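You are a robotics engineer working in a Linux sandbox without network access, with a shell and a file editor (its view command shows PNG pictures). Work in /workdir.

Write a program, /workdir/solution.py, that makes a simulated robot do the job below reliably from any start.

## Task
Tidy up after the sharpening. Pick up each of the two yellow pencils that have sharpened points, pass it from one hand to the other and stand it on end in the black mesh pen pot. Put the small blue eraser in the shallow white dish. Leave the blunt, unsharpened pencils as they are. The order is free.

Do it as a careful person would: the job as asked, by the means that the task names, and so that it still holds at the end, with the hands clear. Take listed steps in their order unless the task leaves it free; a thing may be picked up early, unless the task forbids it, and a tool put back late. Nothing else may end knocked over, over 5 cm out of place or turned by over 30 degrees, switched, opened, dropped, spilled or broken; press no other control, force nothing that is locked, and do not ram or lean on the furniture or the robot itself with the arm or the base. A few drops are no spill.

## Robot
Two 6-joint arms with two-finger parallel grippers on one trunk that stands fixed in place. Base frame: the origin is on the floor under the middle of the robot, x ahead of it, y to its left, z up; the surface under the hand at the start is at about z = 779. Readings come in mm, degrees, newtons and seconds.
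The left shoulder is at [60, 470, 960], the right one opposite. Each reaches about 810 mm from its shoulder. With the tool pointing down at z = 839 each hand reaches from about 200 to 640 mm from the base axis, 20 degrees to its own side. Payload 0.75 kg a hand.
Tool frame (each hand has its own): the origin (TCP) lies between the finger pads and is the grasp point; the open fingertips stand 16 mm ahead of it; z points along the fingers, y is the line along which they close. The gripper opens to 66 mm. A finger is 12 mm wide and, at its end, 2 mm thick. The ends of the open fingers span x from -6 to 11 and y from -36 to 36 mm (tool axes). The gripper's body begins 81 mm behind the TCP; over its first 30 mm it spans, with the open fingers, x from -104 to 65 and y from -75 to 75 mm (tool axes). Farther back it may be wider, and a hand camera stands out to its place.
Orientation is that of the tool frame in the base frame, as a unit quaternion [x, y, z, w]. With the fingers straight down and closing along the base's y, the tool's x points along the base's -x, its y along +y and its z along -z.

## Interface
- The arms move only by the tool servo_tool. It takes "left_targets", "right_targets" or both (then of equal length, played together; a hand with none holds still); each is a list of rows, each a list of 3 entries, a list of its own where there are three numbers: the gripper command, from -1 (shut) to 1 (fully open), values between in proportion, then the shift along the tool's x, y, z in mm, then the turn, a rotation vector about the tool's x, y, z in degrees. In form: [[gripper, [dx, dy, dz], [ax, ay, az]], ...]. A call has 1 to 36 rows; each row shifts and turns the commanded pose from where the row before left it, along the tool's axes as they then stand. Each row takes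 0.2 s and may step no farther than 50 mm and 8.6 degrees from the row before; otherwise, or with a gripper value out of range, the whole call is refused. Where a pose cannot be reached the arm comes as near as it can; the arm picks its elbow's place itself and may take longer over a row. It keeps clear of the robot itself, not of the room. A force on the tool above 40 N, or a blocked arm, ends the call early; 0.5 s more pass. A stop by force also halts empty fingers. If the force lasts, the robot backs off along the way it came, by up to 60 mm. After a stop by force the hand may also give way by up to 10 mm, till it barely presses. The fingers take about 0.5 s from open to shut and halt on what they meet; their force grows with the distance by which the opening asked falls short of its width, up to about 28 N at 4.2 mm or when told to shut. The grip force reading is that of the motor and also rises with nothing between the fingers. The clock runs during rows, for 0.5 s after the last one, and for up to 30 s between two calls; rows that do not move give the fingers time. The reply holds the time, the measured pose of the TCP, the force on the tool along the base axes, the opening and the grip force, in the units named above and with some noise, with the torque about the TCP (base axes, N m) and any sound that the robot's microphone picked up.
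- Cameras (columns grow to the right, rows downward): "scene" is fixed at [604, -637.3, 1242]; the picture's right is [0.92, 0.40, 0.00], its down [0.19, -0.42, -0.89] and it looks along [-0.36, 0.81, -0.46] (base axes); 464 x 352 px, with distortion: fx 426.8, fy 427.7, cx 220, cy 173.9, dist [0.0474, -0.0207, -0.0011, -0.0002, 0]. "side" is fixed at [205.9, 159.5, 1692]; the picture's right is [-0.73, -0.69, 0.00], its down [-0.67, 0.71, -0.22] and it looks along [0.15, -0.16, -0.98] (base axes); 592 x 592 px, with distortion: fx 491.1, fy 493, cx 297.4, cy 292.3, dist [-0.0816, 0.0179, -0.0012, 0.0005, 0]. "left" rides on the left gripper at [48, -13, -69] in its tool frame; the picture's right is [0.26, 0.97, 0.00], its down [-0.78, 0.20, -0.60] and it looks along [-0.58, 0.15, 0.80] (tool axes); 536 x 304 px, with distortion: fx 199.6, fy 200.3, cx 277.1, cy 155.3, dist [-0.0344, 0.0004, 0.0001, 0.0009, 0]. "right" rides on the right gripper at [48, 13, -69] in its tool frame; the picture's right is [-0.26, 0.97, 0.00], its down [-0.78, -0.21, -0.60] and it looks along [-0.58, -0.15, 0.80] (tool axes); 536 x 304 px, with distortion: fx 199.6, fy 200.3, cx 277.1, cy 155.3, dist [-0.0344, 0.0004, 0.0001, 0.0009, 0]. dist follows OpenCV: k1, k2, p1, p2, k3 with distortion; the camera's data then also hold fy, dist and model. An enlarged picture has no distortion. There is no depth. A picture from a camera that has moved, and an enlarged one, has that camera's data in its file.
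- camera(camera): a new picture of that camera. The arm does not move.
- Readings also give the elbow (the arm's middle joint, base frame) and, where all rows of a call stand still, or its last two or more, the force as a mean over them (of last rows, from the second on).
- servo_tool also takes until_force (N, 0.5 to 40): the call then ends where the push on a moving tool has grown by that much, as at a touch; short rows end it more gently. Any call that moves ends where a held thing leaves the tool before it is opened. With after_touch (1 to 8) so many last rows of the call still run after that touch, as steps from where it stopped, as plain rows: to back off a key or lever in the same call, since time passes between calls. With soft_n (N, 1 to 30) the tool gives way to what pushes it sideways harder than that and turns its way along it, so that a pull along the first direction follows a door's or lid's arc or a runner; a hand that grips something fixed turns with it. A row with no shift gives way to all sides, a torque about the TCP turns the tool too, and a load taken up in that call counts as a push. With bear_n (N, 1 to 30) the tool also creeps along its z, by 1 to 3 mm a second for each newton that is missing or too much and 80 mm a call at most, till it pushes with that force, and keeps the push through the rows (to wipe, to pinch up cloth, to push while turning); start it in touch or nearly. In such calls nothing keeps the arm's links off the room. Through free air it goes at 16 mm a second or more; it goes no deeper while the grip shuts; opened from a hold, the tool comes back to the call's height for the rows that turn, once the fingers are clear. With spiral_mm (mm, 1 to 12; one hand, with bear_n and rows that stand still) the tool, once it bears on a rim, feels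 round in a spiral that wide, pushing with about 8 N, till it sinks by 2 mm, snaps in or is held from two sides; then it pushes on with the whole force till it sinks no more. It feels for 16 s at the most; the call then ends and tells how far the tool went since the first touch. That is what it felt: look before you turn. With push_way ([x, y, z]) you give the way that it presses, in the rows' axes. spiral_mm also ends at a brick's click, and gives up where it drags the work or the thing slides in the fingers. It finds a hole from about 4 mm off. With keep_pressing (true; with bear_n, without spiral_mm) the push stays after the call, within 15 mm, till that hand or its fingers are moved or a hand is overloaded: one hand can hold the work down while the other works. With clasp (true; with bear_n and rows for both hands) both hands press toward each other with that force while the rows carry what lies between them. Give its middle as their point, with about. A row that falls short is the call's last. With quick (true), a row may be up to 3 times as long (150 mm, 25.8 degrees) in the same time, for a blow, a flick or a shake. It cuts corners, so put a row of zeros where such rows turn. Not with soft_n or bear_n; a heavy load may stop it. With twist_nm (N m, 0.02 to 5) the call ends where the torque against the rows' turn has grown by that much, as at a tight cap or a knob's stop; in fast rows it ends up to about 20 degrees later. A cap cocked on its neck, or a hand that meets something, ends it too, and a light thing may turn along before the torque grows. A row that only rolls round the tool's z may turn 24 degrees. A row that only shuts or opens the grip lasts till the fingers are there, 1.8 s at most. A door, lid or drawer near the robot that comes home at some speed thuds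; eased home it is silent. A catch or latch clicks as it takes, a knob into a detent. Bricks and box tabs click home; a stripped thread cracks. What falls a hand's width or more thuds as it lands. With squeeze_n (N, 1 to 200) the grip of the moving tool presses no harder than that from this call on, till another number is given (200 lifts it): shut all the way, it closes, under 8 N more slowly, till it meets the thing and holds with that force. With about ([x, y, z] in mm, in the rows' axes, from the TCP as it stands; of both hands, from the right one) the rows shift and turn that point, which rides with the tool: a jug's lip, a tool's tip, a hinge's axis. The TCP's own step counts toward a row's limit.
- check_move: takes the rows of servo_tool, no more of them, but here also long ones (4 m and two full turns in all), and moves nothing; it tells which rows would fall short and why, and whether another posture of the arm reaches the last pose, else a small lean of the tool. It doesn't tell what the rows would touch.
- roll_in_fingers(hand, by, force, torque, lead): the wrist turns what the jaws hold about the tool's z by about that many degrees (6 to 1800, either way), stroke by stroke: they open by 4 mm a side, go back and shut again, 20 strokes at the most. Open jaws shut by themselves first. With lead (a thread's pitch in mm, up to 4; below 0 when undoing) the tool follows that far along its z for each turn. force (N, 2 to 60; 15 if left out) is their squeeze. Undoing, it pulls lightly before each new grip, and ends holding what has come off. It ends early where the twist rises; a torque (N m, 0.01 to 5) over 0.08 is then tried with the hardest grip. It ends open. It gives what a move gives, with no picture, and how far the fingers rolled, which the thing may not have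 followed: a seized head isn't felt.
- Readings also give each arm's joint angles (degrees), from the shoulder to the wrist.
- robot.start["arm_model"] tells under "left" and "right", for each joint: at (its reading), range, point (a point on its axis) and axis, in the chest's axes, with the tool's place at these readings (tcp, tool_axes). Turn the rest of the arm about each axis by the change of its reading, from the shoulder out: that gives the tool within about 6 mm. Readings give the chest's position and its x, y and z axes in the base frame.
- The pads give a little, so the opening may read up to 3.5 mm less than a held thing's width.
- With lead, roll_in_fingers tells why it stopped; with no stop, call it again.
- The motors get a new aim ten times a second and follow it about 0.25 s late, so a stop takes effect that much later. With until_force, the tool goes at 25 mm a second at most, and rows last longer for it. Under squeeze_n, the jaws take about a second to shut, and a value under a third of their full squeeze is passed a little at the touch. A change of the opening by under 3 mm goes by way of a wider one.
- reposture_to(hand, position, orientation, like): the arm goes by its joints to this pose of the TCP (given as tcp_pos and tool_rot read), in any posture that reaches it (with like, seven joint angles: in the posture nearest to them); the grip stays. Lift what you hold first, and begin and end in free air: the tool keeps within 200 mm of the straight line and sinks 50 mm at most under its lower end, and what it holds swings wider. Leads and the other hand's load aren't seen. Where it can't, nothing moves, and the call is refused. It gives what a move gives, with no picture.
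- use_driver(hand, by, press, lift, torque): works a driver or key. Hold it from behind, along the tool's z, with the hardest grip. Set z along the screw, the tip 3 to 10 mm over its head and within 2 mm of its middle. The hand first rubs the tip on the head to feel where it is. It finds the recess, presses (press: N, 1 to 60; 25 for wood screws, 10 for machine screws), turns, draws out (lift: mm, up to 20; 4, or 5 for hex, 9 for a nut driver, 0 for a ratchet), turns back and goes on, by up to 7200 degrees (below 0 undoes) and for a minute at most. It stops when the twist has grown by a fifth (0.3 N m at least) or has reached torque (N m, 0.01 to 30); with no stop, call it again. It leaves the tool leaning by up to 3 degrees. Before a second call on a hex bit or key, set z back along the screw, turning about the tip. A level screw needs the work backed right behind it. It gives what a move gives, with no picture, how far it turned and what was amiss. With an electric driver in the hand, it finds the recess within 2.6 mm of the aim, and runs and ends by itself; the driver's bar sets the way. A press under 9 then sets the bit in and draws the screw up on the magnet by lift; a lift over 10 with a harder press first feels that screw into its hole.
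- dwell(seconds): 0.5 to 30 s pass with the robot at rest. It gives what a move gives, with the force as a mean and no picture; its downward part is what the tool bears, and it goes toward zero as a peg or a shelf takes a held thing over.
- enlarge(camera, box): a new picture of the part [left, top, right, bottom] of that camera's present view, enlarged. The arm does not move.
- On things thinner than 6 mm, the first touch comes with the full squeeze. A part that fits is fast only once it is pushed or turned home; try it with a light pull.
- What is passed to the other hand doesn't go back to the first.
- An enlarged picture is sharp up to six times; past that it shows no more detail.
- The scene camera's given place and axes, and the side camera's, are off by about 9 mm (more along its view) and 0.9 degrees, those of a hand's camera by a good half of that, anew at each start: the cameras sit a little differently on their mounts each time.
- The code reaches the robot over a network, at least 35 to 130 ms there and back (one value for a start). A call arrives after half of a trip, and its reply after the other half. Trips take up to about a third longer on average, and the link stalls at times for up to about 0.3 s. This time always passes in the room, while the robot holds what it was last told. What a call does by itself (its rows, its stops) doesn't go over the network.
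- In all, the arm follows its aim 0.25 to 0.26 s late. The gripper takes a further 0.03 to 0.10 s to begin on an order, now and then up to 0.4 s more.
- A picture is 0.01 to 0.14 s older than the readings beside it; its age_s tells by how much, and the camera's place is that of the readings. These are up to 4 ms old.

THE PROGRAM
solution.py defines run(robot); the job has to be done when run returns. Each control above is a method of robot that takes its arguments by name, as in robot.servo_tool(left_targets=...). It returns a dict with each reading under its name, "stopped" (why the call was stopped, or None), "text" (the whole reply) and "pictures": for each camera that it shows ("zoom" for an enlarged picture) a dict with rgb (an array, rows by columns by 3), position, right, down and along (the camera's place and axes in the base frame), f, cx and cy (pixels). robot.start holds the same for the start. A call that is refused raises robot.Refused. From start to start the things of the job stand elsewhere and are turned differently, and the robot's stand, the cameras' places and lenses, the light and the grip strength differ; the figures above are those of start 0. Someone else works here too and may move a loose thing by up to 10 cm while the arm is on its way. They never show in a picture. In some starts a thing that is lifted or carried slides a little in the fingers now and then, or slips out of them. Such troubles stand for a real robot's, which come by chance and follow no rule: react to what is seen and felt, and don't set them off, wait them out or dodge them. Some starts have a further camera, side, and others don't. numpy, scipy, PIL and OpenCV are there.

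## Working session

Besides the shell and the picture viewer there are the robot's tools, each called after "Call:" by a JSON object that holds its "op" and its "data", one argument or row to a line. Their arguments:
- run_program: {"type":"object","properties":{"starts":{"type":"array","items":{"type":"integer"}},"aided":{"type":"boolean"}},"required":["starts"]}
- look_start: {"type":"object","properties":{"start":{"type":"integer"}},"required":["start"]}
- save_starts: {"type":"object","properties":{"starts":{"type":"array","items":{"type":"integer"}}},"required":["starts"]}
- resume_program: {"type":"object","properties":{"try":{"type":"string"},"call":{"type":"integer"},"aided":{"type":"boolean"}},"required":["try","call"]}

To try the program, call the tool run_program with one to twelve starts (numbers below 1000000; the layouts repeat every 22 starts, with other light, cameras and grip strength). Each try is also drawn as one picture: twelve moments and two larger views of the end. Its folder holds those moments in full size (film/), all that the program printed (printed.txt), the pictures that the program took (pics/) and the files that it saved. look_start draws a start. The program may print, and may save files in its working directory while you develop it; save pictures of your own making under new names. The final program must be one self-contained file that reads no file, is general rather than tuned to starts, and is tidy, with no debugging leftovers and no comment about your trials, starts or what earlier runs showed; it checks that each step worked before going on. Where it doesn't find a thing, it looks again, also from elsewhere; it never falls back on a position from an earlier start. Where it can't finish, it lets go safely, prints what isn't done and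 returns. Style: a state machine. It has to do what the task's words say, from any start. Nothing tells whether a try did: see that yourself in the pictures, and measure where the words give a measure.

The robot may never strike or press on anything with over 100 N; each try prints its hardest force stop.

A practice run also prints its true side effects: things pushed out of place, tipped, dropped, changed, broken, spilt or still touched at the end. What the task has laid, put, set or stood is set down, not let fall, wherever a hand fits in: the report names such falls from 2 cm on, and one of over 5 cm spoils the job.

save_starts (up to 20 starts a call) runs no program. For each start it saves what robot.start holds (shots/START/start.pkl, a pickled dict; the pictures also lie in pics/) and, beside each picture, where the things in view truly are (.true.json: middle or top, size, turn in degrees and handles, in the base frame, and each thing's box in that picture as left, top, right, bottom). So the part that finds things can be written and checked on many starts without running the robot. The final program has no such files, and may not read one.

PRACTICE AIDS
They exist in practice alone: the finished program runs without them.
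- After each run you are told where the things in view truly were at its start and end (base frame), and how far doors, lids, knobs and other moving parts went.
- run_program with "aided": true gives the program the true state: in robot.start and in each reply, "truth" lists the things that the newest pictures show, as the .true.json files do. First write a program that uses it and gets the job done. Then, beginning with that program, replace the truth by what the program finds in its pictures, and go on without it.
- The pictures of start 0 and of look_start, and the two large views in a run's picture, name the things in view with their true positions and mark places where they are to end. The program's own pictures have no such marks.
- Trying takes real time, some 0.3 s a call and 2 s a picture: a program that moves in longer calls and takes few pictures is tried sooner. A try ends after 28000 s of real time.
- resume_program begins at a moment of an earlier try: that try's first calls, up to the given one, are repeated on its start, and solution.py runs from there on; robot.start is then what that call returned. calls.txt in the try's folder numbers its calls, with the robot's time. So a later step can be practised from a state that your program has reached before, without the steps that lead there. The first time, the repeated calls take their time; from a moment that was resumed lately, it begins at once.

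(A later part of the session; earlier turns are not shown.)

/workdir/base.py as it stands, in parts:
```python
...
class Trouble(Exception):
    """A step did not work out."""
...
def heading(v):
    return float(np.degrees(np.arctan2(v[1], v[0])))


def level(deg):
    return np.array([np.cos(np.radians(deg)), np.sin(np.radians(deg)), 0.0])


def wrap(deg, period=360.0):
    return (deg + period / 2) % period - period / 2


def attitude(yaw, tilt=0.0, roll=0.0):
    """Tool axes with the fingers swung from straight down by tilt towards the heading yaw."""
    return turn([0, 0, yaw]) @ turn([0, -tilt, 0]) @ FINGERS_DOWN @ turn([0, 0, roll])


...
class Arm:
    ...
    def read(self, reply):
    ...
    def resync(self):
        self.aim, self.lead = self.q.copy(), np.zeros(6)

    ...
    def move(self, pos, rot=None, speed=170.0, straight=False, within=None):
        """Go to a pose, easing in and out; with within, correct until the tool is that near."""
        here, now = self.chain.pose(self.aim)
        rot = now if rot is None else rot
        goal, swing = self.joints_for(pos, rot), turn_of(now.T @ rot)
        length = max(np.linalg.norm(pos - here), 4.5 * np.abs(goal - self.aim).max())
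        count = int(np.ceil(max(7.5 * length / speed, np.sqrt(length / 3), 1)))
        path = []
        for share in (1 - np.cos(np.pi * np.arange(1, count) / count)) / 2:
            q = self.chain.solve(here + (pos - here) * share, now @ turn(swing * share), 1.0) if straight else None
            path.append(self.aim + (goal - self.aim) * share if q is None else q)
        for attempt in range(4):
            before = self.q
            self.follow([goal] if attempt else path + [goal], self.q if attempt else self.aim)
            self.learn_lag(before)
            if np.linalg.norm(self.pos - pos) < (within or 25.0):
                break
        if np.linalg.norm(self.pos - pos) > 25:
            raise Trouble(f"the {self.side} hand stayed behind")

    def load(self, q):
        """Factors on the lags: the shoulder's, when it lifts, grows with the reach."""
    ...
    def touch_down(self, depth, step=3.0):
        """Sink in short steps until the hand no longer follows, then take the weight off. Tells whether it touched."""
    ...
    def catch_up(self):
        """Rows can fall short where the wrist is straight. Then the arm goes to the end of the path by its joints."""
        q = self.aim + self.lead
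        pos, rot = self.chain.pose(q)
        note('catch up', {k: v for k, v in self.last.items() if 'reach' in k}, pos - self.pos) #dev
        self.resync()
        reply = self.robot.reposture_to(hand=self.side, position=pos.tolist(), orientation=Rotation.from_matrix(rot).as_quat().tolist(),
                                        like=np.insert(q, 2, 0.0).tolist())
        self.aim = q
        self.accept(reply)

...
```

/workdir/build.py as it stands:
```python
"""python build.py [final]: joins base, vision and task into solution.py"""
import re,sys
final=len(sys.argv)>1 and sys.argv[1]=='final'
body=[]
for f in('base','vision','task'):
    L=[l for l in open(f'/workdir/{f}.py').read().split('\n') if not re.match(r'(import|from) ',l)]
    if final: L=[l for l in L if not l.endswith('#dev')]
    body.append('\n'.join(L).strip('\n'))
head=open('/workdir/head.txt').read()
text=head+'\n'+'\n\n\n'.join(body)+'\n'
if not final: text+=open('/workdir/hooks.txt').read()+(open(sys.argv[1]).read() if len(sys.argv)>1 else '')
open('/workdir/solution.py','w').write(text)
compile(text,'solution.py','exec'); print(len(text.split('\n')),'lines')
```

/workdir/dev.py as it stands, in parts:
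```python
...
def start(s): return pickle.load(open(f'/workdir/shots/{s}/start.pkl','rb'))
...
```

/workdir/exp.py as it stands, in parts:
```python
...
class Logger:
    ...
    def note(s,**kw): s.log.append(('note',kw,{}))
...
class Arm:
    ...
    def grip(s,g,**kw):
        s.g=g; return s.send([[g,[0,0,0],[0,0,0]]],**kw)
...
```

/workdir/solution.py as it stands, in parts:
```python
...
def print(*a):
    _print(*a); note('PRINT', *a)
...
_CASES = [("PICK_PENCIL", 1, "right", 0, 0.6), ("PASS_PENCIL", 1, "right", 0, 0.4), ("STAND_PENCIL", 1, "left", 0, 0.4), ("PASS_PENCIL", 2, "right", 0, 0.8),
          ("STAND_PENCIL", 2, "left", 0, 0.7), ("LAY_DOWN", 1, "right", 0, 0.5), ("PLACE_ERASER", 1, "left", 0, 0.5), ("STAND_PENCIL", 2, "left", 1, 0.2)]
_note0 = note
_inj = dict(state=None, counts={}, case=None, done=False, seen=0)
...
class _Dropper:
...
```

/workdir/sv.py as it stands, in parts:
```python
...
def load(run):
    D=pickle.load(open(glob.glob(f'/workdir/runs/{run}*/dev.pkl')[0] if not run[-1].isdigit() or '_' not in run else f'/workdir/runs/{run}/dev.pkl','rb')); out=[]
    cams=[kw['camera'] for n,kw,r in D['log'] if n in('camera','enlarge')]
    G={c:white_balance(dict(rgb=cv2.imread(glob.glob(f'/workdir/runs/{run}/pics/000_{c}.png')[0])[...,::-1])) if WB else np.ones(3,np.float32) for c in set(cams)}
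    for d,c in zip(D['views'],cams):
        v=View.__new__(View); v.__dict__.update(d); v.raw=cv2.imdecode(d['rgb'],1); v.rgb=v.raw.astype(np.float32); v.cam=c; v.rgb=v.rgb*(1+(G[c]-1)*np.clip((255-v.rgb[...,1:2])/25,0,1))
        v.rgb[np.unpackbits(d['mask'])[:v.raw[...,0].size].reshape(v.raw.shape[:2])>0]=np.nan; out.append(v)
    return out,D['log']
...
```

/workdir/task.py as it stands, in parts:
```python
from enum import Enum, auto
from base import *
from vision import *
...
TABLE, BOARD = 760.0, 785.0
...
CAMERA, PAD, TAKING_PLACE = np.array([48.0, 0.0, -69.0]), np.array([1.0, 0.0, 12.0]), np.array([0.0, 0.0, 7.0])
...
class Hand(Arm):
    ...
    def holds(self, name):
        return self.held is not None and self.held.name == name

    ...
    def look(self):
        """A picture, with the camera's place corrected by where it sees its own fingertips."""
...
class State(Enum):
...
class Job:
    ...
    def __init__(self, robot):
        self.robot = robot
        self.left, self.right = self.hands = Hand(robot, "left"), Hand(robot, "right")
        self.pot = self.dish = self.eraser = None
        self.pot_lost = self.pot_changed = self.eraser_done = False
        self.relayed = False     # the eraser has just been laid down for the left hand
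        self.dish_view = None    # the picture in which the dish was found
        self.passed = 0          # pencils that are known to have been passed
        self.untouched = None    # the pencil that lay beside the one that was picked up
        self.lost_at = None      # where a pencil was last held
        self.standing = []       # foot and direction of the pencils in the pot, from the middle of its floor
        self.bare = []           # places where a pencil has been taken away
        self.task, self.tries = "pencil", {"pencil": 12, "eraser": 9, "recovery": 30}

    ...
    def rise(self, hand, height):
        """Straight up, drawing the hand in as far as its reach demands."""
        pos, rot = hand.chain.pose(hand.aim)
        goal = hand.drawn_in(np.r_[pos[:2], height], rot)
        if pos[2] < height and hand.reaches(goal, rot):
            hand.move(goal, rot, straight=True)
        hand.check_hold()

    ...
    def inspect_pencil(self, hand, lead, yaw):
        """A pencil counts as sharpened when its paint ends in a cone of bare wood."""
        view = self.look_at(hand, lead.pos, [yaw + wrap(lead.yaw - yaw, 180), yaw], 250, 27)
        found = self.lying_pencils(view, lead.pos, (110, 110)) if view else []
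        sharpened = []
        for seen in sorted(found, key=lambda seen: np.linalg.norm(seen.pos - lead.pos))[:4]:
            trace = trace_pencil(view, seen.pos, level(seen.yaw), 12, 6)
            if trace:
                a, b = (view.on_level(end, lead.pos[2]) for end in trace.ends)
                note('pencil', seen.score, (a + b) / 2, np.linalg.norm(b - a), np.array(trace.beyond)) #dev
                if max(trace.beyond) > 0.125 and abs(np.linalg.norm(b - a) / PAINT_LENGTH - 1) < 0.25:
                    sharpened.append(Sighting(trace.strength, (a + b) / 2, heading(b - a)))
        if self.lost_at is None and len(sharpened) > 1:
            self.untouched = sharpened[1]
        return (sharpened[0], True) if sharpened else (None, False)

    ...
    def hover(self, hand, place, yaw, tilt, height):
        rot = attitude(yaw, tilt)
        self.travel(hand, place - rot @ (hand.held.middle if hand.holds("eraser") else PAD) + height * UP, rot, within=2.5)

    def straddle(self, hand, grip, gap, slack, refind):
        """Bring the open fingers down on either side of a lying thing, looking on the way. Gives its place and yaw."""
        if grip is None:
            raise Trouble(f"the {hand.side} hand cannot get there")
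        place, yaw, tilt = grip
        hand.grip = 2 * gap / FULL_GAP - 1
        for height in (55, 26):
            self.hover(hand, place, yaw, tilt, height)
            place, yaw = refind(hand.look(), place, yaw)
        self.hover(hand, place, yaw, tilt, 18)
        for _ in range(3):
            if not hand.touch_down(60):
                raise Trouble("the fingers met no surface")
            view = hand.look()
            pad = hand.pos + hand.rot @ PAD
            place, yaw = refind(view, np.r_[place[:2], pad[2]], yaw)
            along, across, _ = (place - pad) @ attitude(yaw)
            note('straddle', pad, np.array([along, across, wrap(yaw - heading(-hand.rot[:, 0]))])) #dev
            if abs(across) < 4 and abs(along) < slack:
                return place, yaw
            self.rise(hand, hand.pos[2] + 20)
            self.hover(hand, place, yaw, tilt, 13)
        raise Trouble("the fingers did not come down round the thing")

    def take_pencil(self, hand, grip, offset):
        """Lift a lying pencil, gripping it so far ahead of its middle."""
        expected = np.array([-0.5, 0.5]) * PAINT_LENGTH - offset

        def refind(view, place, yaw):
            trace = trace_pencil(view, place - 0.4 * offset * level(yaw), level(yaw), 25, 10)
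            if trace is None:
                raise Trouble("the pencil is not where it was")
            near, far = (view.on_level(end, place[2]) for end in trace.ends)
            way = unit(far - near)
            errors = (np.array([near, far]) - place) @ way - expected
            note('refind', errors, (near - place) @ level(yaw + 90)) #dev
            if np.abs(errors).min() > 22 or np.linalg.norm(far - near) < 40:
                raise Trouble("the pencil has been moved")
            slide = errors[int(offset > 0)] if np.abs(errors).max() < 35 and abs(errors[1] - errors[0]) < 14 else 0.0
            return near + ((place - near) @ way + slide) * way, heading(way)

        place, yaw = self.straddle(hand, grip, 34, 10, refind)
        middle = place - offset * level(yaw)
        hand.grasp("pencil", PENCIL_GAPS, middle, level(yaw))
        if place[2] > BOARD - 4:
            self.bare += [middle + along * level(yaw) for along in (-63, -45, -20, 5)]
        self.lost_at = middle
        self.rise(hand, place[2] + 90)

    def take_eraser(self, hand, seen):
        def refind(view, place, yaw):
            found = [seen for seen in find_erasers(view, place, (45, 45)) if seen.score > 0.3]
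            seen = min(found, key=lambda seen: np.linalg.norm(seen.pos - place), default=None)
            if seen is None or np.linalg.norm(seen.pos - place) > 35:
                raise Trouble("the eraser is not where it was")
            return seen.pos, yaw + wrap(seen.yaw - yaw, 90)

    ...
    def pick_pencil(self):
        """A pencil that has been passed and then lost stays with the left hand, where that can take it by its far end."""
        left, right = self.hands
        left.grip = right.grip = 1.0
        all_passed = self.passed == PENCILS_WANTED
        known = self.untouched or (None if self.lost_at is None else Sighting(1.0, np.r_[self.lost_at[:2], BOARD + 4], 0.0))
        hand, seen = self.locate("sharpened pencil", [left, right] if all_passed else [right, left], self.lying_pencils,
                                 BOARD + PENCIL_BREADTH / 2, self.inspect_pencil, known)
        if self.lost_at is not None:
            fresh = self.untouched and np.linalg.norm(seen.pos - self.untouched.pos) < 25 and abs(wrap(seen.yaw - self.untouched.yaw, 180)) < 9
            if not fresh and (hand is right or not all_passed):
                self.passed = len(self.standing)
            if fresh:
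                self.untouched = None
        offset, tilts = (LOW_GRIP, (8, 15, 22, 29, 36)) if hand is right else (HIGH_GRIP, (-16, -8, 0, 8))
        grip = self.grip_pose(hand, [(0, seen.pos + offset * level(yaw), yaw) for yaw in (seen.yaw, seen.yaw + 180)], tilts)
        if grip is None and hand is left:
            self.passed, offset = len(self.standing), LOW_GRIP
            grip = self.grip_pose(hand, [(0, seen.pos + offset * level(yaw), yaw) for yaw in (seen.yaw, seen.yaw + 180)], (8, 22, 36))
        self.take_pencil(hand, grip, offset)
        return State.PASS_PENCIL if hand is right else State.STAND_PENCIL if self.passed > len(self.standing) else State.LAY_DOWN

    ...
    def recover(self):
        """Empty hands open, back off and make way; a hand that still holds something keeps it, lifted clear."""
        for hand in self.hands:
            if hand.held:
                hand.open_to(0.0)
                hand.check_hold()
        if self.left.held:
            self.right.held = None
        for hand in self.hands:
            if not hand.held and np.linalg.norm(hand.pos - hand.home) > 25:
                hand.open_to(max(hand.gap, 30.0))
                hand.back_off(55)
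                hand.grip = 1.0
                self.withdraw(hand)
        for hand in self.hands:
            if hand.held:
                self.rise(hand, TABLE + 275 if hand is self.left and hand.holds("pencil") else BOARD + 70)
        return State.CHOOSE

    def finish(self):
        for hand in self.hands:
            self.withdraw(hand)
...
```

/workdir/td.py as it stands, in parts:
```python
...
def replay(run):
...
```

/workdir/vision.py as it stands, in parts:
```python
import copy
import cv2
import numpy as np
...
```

View /workdir/v/a.png

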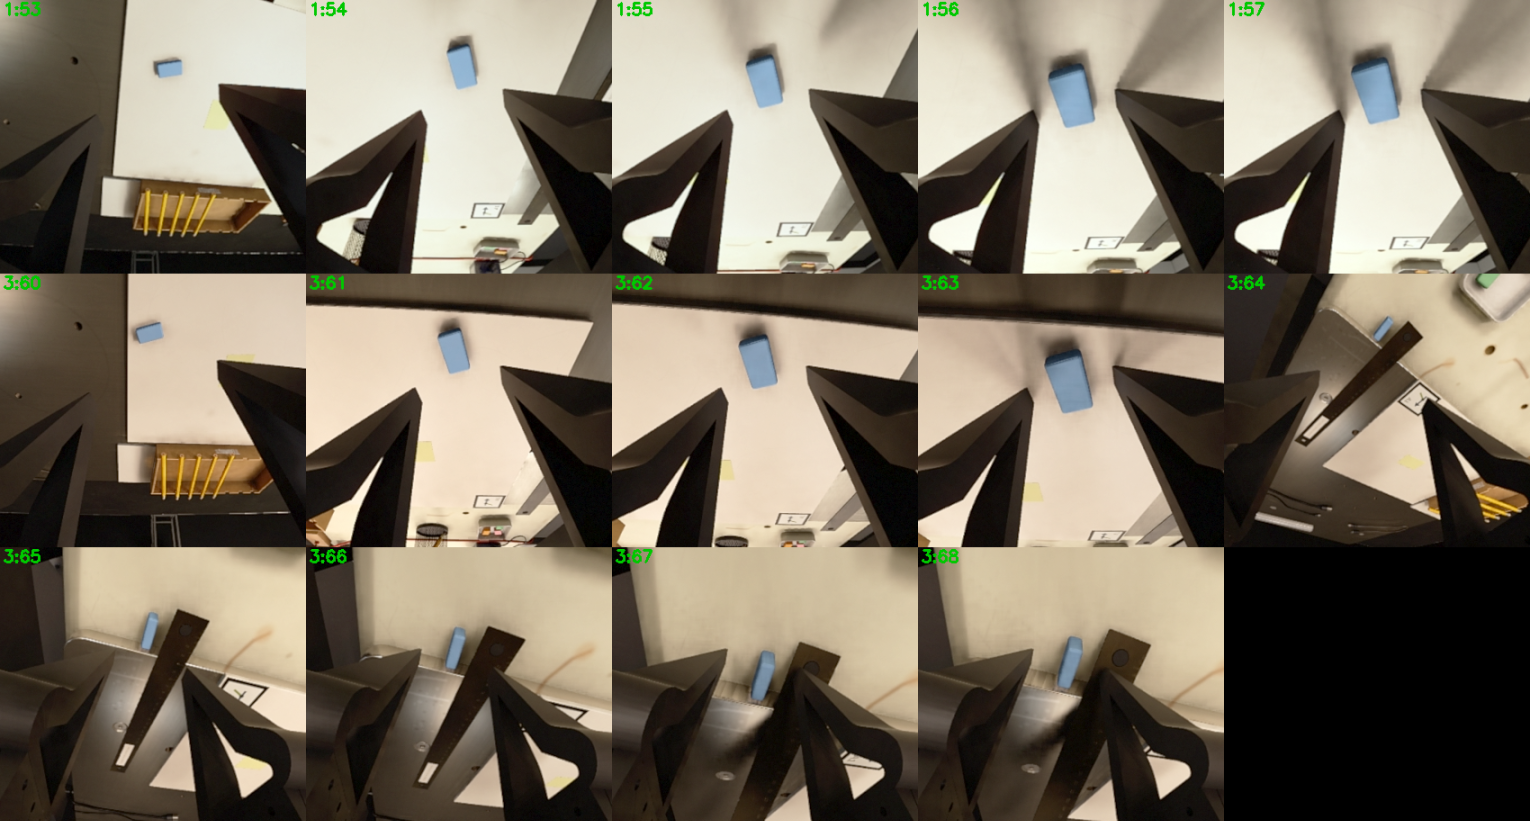

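```bash
cd /workdir && cat > t30.py <<'E'
import sys,pickle,numpy as np
from td import *
O=replay('020_start1')
for o in O:
    if 232<=o['i']<=256 or 262<=o['i']<=266: print(o['i'],np.array2string(o['qc']-o['q'],precision=2),np.array2string(o['q'],precision=2))
O=replay('020_start3')
for o in O:
    if 340<=o['i']<=356: print(o['i'],np.array2string(o['qc']-o['q'],precision=2),np.array2string(o['q'],precision=2))
D=pickle.load(open('runs/020_start3/dev.pkl','rb'))
for k in (68,69,72,73):
    print(k,[(t['name'] if 'name' in t else t, t.get('middle'),t.get('turn')) for t in D['views'][k]['truth'] if 'eraser' in str(t)][:6])
E
python t30.py
```

```text
232 [ 0.18  1.78  0.89 -1.34 -0.19  0.41] [ 26.71  35.84  81.26   4.92  61.61 -83.81]
233 [-0.18  1.81  0.74 -1.54  0.27  0.65] [ 26.69  35.81  81.74   4.72  61.97 -83.83]
234 [-0.06  1.68  0.52 -1.64  0.25  0.71] [ 26.46  35.94  81.97   4.81  61.26 -83.9 ]
235 [ 0.3   1.55  0.16 -1.66  0.12  0.83] [ 26.47  36.07  81.56   4.83  61.96 -84.02]
237 [-0.    1.89  0.9  -1.46 -0.31  0.64] [ 26.5   36.41  82.07   5.07  60.83 -84.53]
238 [ 0.23  1.76  1.04 -1.8  -0.5   1.41] [ 26.46  36.54  82.02   5.01  60.85 -84.69]
239 [ 0.23  1.84  0.8  -1.7  -0.34  1.19] [ 26.56  36.47  82.37   4.91  60.51 -84.47]
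240 [-0.03  1.79 -0.12 -1.76  0.38  1.07] [ 26.41  36.51  82.34   4.97  60.4  -84.35]
241 [-0.03  1.88  0.7  -1.74 -0.05  0.97] [ 26.41  36.71  82.48   5.13  59.87 -84.61]
242 [-0.03  1.87  0.73 -1.58 -0.06  0.72] [ 26.41  37.02  82.56   5.15  59.49 -84.66]
243 [-0.07  1.87  0.71 -1.45 -0.13  0.49] [ 26.45  37.31  82.68   5.1   59.16 -84.46]
244 [-0.04  1.93  0.64 -1.46 -0.12  0.53] [ 26.42  37.55  82.84   5.12  58.76 -84.53]
245 [-0.03  1.86  0.75 -1.51 -0.32  0.57] [ 26.41  37.93  82.83   5.19  58.56 -84.6 ]
246 [-0.04  1.82  0.8  -1.47 -0.18  0.56] [ 26.42  38.27  82.86   5.16  58.03 -84.61]
247 [-0.03  1.89  0.84 -1.47 -0.29  0.57] [ 26.41  38.51  82.89   5.18  57.75 -84.65]
248 [-0.02  2.27  0.75 -1.48 -0.32  0.58] [ 26.4   38.45  83.06   5.2   57.4  -84.69]
249 [ 0.    2.5   0.91 -1.53 -0.61  0.62] [ 26.38  38.54  82.96   5.27  57.31 -84.75]
250 [ 0.36  0.96  0.56 -1.69 -0.22  0.91] [ 26.15  38.51  82.92   7.02  57.6  -85.57]
252 [ 0.21 -0.52  0.25 -1.59 -0.06  0.72] [ 26.3   36.86  81.92   6.51  60.45 -84.88]
253 [ 0.19  1.84  0.84 -1.75 -0.18  1.27] [ 26.53  36.85  82.38   4.98  60.28 -84.66]
254 [-0.13  1.76  0.67 -1.66 -0.15  0.92] [ 26.44  36.92  82.42   4.88  59.85 -84.31]
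255 [-0.04  1.74  0.13 -1.71  0.17  0.81] [ 26.41  36.95  82.42   4.93  59.98 -84.2 ]
256 [ 0.28  1.71  0.01 -1.7   0.18  0.78] [ 26.43  36.97  82.34   4.93  60.03 -84.17]
262 [ 0.06  1.93  0.95 -1.46 -0.29  0.39] [ 26.66  38.57  82.8    5.17  57.77 -84.56]
263 [ 0.03  2.21  1.06 -1.32 -0.61  0.27] [ 26.69  38.61  82.77   5.06  57.71 -84.46]
264 [ 0.07  2.61  0.93 -1.4  -0.53  0.36] [ 26.64  38.53  82.96   5.15  57.25 -84.58]
265 [ 0.16  0.81  0.61 -1.52  0.01  0.63] [ 26.62  38.56  82.88   6.73  57.28 -85.12]
340 [-0.15  0.52  0.35 -0.17 -0.19 -0.06] [ 55.19  26.72  93.49 -15.82  52.94  68.4 ]
342 [ 0.18  0.58  0.38 -0.33 -0.37  0.04] [ 56.27  30.36  95.   -17.34  48.29  71.3 ]
344 [ 0.14  0.95  0.34 -0.04 -0.35 -0.14] [ 56.29  32.16  95.39 -18.27  45.83  72.02]
345 [-0.24  1.18  0.03  0.31 -0.18 -0.72] [ 56.29  32.2   95.36 -18.22  45.71  72.  ]
346 [-0.29  1.36  0.17  0.35  0.09 -0.5 ] [ 56.3   32.26  95.27 -18.25  45.82  71.78]
347 [-0.24  1.58  0.33  0.13  0.34  0.16] [ 56.2   32.24  95.38 -18.04  45.58  71.12]
349 [-0.4   1.81  0.21  0.27 -0.03 -0.24] [ 56.36  32.52  95.57 -18.7   45.12  72.3 ]
350 [-0.43  1.64  0.34  0.34 -0.11 -0.31] [ 56.39  33.04  95.49 -18.9   44.81  72.56]
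351 [-0.45  1.66  0.48  0.36 -0.39 -0.41] [ 56.41  33.38  95.41 -19.05  44.7   72.84]
352 [-0.39  1.84  0.42  0.27 -0.4  -0.4 ] [ 56.36  33.55  95.52 -19.09  44.32  73.01]
353 [-0.34  2.12  0.58  0.11 -0.44 -0.19] [ 56.31  33.64  95.4  -19.07  43.98  72.98]
354 [-0.2   2.5   0.53 -0.08 -0.25  0.1 ] [ 56.16  33.62  95.49 -19.01  43.41  72.88]
355 [0.04 0.42 0.09 0.03 0.16 0.11] [ 56.16  33.62  95.49 -18.96  43.3   72.86]
356 [ 0.01  0.42  0.14  0.03  0.09 -0.02] [ 56.19  33.62  95.44 -18.96  43.37  72.99]
68 [('small block eraser', None, None), ('eraser dish', None, None), ('small block eraser', None, None), ('small block eraser', None, None), ('small block eraser', None, None)]
69 [('small block eraser', None, None), ('eraser dish', None, None), ('small block eraser', None, None), ('small block eraser', None, None), ('small block eraser', None, None)]
72 [('small block eraser', None, None), ('eraser dish', None, None), ('small block eraser', None, None), ('small block eraser', None, None), ('small block eraser', None, None)]
73 [('small block eraser', None, None), ('eraser dish', None, None), ('small block eraser', None, None), ('small block eraser', None, None), ('small block eraser', None, None)]
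```

```bash
cd /workdir && cat > t30.py <<'E'
import sys,pickle,numpy as np
D=pickle.load(open('runs/020_start3/dev.pkl','rb'))
for k in (68,69,72,73):
    for t in D['views'][k]['truth']:
        if 'eraser' in str(t): print(k,str(t)[:230])
r=D['log'][30][2]; print({k:(v if not isinstance(v,(dict,list)) or len(str(v))<80 else '...') for k,v in r.items()})
E
python t30.py; grep -h "grasp" runs/01[579]*/notes.txt | awk '{print $5,$6}' | sort | uniq -c | awk '{printf "%s:%s(%s) ",$2,$3,$1}'
```

```text
68 {'name': 'small block eraser', 'centre': [275.0, -33.0, 768.0], 'size': [30.0, 17.0, 9.0], 'yaw': 90.0, 'tilt': 90, 'foot_top_z': [760.0, 777.0]}
68 {'name': 'eraser dish', 'centre': [338.0, 108.0, 770.0], 'size': [100.0, 75.0, 20.0], 'yaw': -85.0, 'tilt': 0, 'foot_top_z': [760.0, 780.0]}
68 {'name': 'small block eraser', 'centre': [325.0, 87.0, 768.0], 'size': [30.0, 17.0, 9.0], 'yaw': -82.0, 'tilt': 0, 'foot_top_z': [764.0, 773.0]}
68 {'name': 'small block eraser', 'centre': [322.0, 127.0, 768.0], 'size': [30.0, 17.0, 9.0], 'yaw': -73.0, 'tilt': 0, 'foot_top_z': [764.0, 773.0]}
68 {'name': 'small block eraser', 'centre': [351.0, 129.0, 768.0], 'size': [30.0, 17.0, 9.0], 'yaw': -91.0, 'tilt': 0, 'foot_top_z': [764.0, 773.0]}
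69 {'name': 'small block eraser', 'centre': [305.0, 115.0, 934.0], 'size': [30.0, 17.0, 9.0], 'yaw': -175.0, 'tilt': 84, 'foot_top_z': [923.0, 945.0]}
69 {'name': 'eraser dish', 'centre': [338.0, 108.0, 770.0], 'size': [100.0, 75.0, 20.0], 'yaw': -85.0, 'tilt': 0, 'foot_top_z': [760.0, 780.0]}
69 {'name': 'small block eraser', 'centre': [322.0, 127.0, 768.0], 'size': [30.0, 17.0, 9.0], 'yaw': -73.0, 'tilt': 0, 'foot_top_z': [764.0, 773.0]}
69 {'name': 'small block eraser', 'centre': [325.0, 87.0, 768.0], 'size': [30.0, 17.0, 9.0], 'yaw': -82.0, 'tilt': 0, 'foot_top_z': [764.0, 773.0]}
69 {'name': 'small block eraser', 'centre': [351.0, 129.0, 768.0], 'size': [30.0, 17.0, 9.0], 'yaw': -91.0, 'tilt': 0, 'foot_top_z': [764.0, 773.0]}
72 {'name': 'small block eraser', 'centre': [361.0, 91.0, 786.0], 'size': [30.0, 17.0, 9.0], 'yaw': -177.0, 'tilt': 85, 'foot_top_z': [775.0, 797.0]}
72 {'name': 'eraser dish', 'centre': [340.0, 107.0, 770.0], 'size': [100.0, 75.0, 20.0], 'yaw': -85.0, 'tilt': 0, 'foot_top_z': [760.0, 780.0]}
72 {'name': 'small block eraser', 'centre': [327.0, 86.0, 768.0], 'size': [30.0, 17.0, 9.0], 'yaw': -82.0, 'tilt': 0, 'foot_top_z': [764.0, 773.0]}
72 {'name': 'small block eraser', 'centre': [352.0, 128.0, 768.0], 'size': [30.0, 17.0, 9.0], 'yaw': -91.0, 'tilt': 0, 'foot_top_z': [764.0, 773.0]}
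72 {'name': 'small block eraser', 'centre': [323.0, 125.0, 768.0], 'size': [30.0, 17.0, 9.0], 'yaw': -73.0, 'tilt': 0, 'foot_top_z': [764.0, 773.0]}
73 {'name': 'small block eraser', 'centre': [365.0, 89.0, 779.0], 'size': [30.0, 17.0, 9.0], 'yaw': -175.0, 'tilt': 90, 'foot_top_z': [764.0, 793.0]}
73 {'name': 'eraser dish', 'centre': [346.0, 105.0, 770.0], 'size': [100.0, 75.0, 20.0], 'yaw': -85.0, 'tilt': 0, 'foot_top_z': [760.0, 780.0]}
73 {'name': 'small block eraser', 'centre': [329.0, 124.0, 768.0], 'size': [30.0, 17.0, 9.0], 'yaw': -73.0, 'tilt': 0, 'foot_top_z': [764.0, 773.0]}
73 {'name': 'small block eraser', 'centre': [358.0, 127.0, 768.0], 'size': [30.0, 17.0, 9.0], 'yaw': -91.0, 'tilt': 0, 'foot_top_z': [764.0, 773.0]}
73 {'name': 'small block eraser', 'centre': [332.0, 84.0, 768.0], 'size': [30.0, 17.0, 9.0], 'yaw': -82.0, 'tilt': 0, 'foot_top_z': [764.0, 773.0]}
{'stopped': None, 'time': 41.6, 'left_tcp_pos': [268.9, 240.9, 1051.3], 'left_tool_rot': [0.395, 0.891, -0.091, 0.202], 'left_wrist_force': [3.4, -2.3, 0.3], 'left_mean force': [3.31, -2.51, 0.05], 'left_ft_torque': [0.0, 0.04, -0.01], 'left_finger_gap': 66.2, 'left_finger_force': 0.0, 'left_joint angles': [47.4, -25.4, 0.0, 120.2, 0.4, 59.7, -0.6], 'left_elbow': [8.3, 524.1, 1255.5], 'right_tcp_pos': [422.6, -85.8, 801.3], 'right_tool_rot': [0.004, 0.997, 0.0, 0.076], 'right_wrist_force': [1.6, 4.3, 15.6], 'right_mean force': [2.28, 4.55, 15.99], 'right_ft_torque': [-0.63, 0.48, -0.2], 'right_finger_gap': 34.7, 'right_finger_force': 2.1, 'right_joint angles': [49.2, 42.1, 0.0, 76.6, -8.0, 56.0, 53.8], 'right_elbow': [221.3, -285.8, 1142.5], "right joints allow a turn about the tool's z of": [120.0, -230.0], 'chest position': [-0.3, -0.0, 960.1], 'chest axes': [[1.0, 0.0, 0.0004], [0.0, 1.0, 0.0001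], [-0.0004, -0.0001, 1.0]], 'truth': '...'}
left:0.0(1) left:15.6(2) left:15.8(8) left:15.9(4) left:16.0(14) left:16.1(3) left:16.2(3) left:16.3(1) left:16.6(1) left:3.9(1) left:4.0(4) left:4.1(1) left:4.3(3) left:4.4(1) left:4.5(1) left:4.6(2) left:4.7(2) left:4.8(2) left:4.9(1) left:5.0(1) left:5.1(1) left:5.2(2) left:5.3(4) left:5.4(1) left:5.6(1) left:5.7(4) left:5.8(5) left:5.9(6) left:6.0(4) left:6.1(3) left:6.2(1) left:6.3(2) left:6.4(4) left:6.5(1) left:6.6(2) left:6.7(3) left:6.8(5) left:6.9(3) left:7.0(1) right:0.0(1) right:15.6(2) right:15.7(4) right:15.8(7) right:15.9(4) right:16.0(10) right:16.1(2) right:16.2(1) right:16.3(4) right:16.4(1) right:16.8(1) right:5.7(1) right:6.0(1) right:6.2(1) right:6.5(2) right:6.6(8) right:6.7(10) right:6.8(15) right:6.9(18) right:7.0(10) right:7.1(5) right:7.2(2) 
```

```bash
cd /workdir && python - <<'E'
s=open('base.py').read()
s=s.replace("""        if np.linalg.norm(self.pos - pos) > 25:
            raise Trouble(f"the {self.side} hand stayed behind")
""","""        if np.linalg.norm(self.pos - pos) > 25:
            self.resync()
            raise Trouble(f"the {self.side} hand stayed behind")
""")
s=s.replace('''        """Rows can fall short where the wrist is straight. Then the arm goes to the end of the path by its joints."""
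''','''        """Go to the last aim by the joints. That finishes rows that fell short, and makes the commanded pose known again after a stop."""
''')
open('base.py','w').write(s)

s=open('task.py').read()
s=s.replace("""        self.hover(hand, place, yaw, tilt, 18)
        for _ in range(3):
            if not hand.touch_down(60):
                raise Trouble("the fingers met no surface")
            view = hand.look()
            pad = hand.pos + hand.rot @ PAD
            place, yaw = refind(view, np.r_[place[:2], pad[2]], yaw)
            along, across, _ = (place - pad) @ attitude(yaw)
            note('straddle', pad, np.array([along, across, wrap(yaw - heading(-hand.rot[:, 0]))])) #dev
            if abs(across) < 4 and abs(along) < slack:
                return place, yaw
            self.rise(hand, hand.pos[2] + 20)
            self.hover(hand, place, yaw, tilt, 13)
        raise Trouble("the fingers did not come down round the thing")
""","""        aim = place
        for attempt in range(3):
            self.hover(hand, aim, yaw, tilt, 13 if attempt else 18)
            if not hand.touch_down(60):
                raise Trouble("the fingers met no surface")
            view = hand.look()
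            pad = hand.pos + hand.rot @ PAD
            place, yaw = refind(view, np.r_[place[:2], pad[2]], yaw)
            along, across, _ = (place - pad) @ attitude(yaw)
            note('straddle', pad, np.array([along, across, wrap(yaw - heading(-hand.rot[:, 0]))]), aim - pad) #dev
            if abs(across) < 4 + attempt / 2 and abs(along) < slack + 2 * attempt:
                return place, yaw
            aim = place + np.clip(0.7 * (aim - pad), -6, 6) * [1, 1, 0]
            self.rise(hand, hand.pos[2] + 20)
        raise Trouble("the fingers did not come down round the thing")
""")
s=s.replace('''        """Lift a lying pencil, gripping it so far ahead of its middle."""''','''        """Grip a lying pencil so far ahead of its middle. Gives its middle and its direction."""''')
s=s.replace("""        if place[2] > BOARD - 4:
            self.bare += [middle + along * level(yaw) for along in (-63, -45, -20, 5)]
        self.lost_at = middle
        self.rise(hand, place[2] + 90)
""","""        return middle, level(yaw)
""")
s=s.replace("""        if self.lost_at is not None:
            fresh = self.untouched and np.linalg.norm(seen.pos - self.untouched.pos) < 25 and abs(wrap(seen.yaw - self.untouched.yaw, 180)) < 9
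            if not fresh and (hand is right or not all_passed):
                self.passed = len(self.standing)
            if fresh:
                self.untouched = None
""","""        fresh = self.lifted == len(self.standing)
        if self.lifted and self.untouched and np.linalg.norm(seen.pos - self.untouched.pos) < 25 and abs(wrap(seen.yaw - self.untouched.yaw, 180)) < 9:
            fresh, self.untouched = True, None
        if not fresh and (hand is right or not all_passed):
            self.passed = len(self.standing)
""")
s=s.replace("""        self.take_pencil(hand, grip, offset)
        return State""","""        middle, way = self.take_pencil(hand, grip, offset)
        self.lifted, self.lost_at = self.lifted + 1, middle
        if fresh and middle[2] > BOARD - 4:
            self.bare += [middle + along * way for along in (-63, -45, -20, 5)]
        self.rise(hand, middle[2] + 90)
        return State""")
s=s.replace("""        self.passed = 0          # pencils that are known to have been passed
""","""        self.lifted = 0          # how often a pencil has been picked up
        self.passed = 0          # pencils that are known to have been passed
""")
s=s.replace("""        self.bare = []           # places where a pencil has been taken away
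""","""        self.bare = []           # places where a pencil lay before it was first picked up
""")
s=s.replace("        if self.lost_at is None and len(sharpened) > 1:","        if not self.lifted and len(sharpened) > 1:")
s=s.replace("""                self.rise(hand, TABLE + 275 if hand is self.left and hand.holds("pencil") else BOARD + 70)
        return State.CHOOSE
""","""                self.rise(hand, TABLE + 275 if hand is self.left and hand.holds("pencil") else BOARD + 70)
            with contextlib.suppress(self.robot.Refused):
                hand.catch_up()
        return State.CHOOSE
""")
s=s.replace("from enum import Enum, auto\n","import contextlib\nfrom enum import Enum, auto\n")
open('task.py','w').write(s)
s=open('head.txt').read().replace("import copy\n","import contextlib\nimport copy\n"); open('head.txt','w').write(s)
E
diff old/task_017.py task.py; python build.py x_drop.txt
```

```text
0a1
> import contextlib
162a164
>         self.lifted = 0          # how often a pencil has been picked up
167c169
<         self.bare = []           # places where a pencil has been taken away
---
>         self.bare = []           # places where a pencil lay before it was first picked up
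354c356
<         if self.lost_at is None and len(sharpened) > 1:
---
>         if not self.lifted and len(sharpened) > 1:
388,389c390,392
<         self.hover(hand, place, yaw, tilt, 18)
<         for _ in range(3):
---
>         aim = place
>         for attempt in range(3):
>             self.hover(hand, aim, yaw, tilt, 13 if attempt else 18)
396,397c399,400
<             note('straddle', pad, np.array([along, across, wrap(yaw - heading(-hand.rot[:, 0]))])) #dev
<             if abs(across) < 4 and abs(along) < slack:
---
>             note('straddle', pad, np.array([along, across, wrap(yaw - heading(-hand.rot[:, 0]))]), aim - pad) #dev
>             if abs(across) < 4 + attempt / 2 and abs(along) < slack + 2 * attempt:
398a402
>             aim = place + np.clip(0.7 * (aim - pad), -6, 6) * [1, 1, 0]
400d403
<             self.hover(hand, place, yaw, tilt, 13)
404c407
<         """Lift a lying pencil, gripping it so far ahead of its middle."""
---
>         """Grip a lying pencil so far ahead of its middle. Gives its middle and its direction."""
423,426c426
<         if place[2] > BOARD - 4:
<             self.bare += [middle + along * level(yaw) for along in (-63, -45, -20, 5)]
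<         self.lost_at = middle
<         self.rise(hand, place[2] + 90)
---
>         return middle, level(yaw)
571,576c571,575
<         if self.lost_at is not None:
<             fresh = self.untouched and np.linalg.norm(seen.pos - self.untouched.pos) < 25 and abs(wrap(seen.yaw - self.untouched.yaw, 180)) < 9
<             if not fresh and (hand is right or not all_passed):
<                 self.passed = len(self.standing)
<             if fresh:
<                 self.untouched = None
---
>         fresh = self.lifted == len(self.standing)
>         if self.lifted and self.untouched and np.linalg.norm(seen.pos - self.untouched.pos) < 25 and abs(wrap(seen.yaw - self.untouched.yaw, 180)) < 9:
>             fresh, self.untouched = True, None
>         if not fresh and (hand is right or not all_passed):
>             self.passed = len(self.standing)
582c581,585
<         self.take_pencil(hand, grip, offset)
---
>         middle, way = self.take_pencil(hand, grip, offset)
>         self.lifted, self.lost_at = self.lifted + 1, middle
>         if fresh and middle[2] > BOARD - 4:
>             self.bare += [middle + along * way for along in (-63, -45, -20, 5)]
>         self.rise(hand, middle[2] + 90)
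660,661c663,664
<         touched = left.touch_down(38, 2.5)
<         note('touched', touched, left.pos - pose(0)[0]) #dev
---
>         left.touch_down(38, 2.5)
>         note('touched', left.pos - pose(0)[0]) #dev
769a773,774
>             with contextlib.suppress(self.robot.Refused):
>                 hand.catch_up()
1543 lines
```

```bash
cd /workdir && python - <<'E'
s=open('x_drop.txt').read()
s=s[:s.index("_run0 = run")]
s+='''
def _shifted(name, nth, change):
    plain, count = getattr(Job, name), [0]
    def wrapped(self, *a):
        count[0] += 1
        if count[0] == nth:
            _note0('EVENT belief shifted in', name); a = change(self, *a) or a
        return plain(self, *a)
    setattr(Job, name, wrapped)
def _pot(d):
    def change(job): job.pot = job.pot + d
    return change
def _dish(d):
    def change(job): job.dish = job.dish._replace(pos=job.dish.pos + d); job.dish_view.pos = job.dish_view.pos + d
    return change
def _pencil(d):
    return lambda job, hand, grip, offset: (hand, (grip[0] + d, *grip[1:]), offset)
_SHIFTS = [("stand_pencil", 1, _pot([-60, -60, 0])), ("stand_pencil", 2, _pot([-50, 75, 0])), ("place_eraser", 1, _dish([70, -55, 0])),
           ("place_eraser", 1, _dish([-25, 20, 0])), ("take_pencil", 1, _pencil([30, -40, 0])), ("take_pencil", 2, _pencil([-70, 10, 0]))]
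_run0 = run
def run(robot):
    import os, re
    k = int(re.search(r'start(\\d+)', os.getcwd())[1])
    if k >= 16:
        _shifted(*_SHIFTS[(k - 16) % 6]); return _run0(robot)
    _inj['case'] = _CASES[k % len(_CASES)]
    _run0(_Dropper(robot))
'''
open('x_drop.txt','w').write(s)
E
python build.py x_drop.txt
```

```text
1563 lines
```

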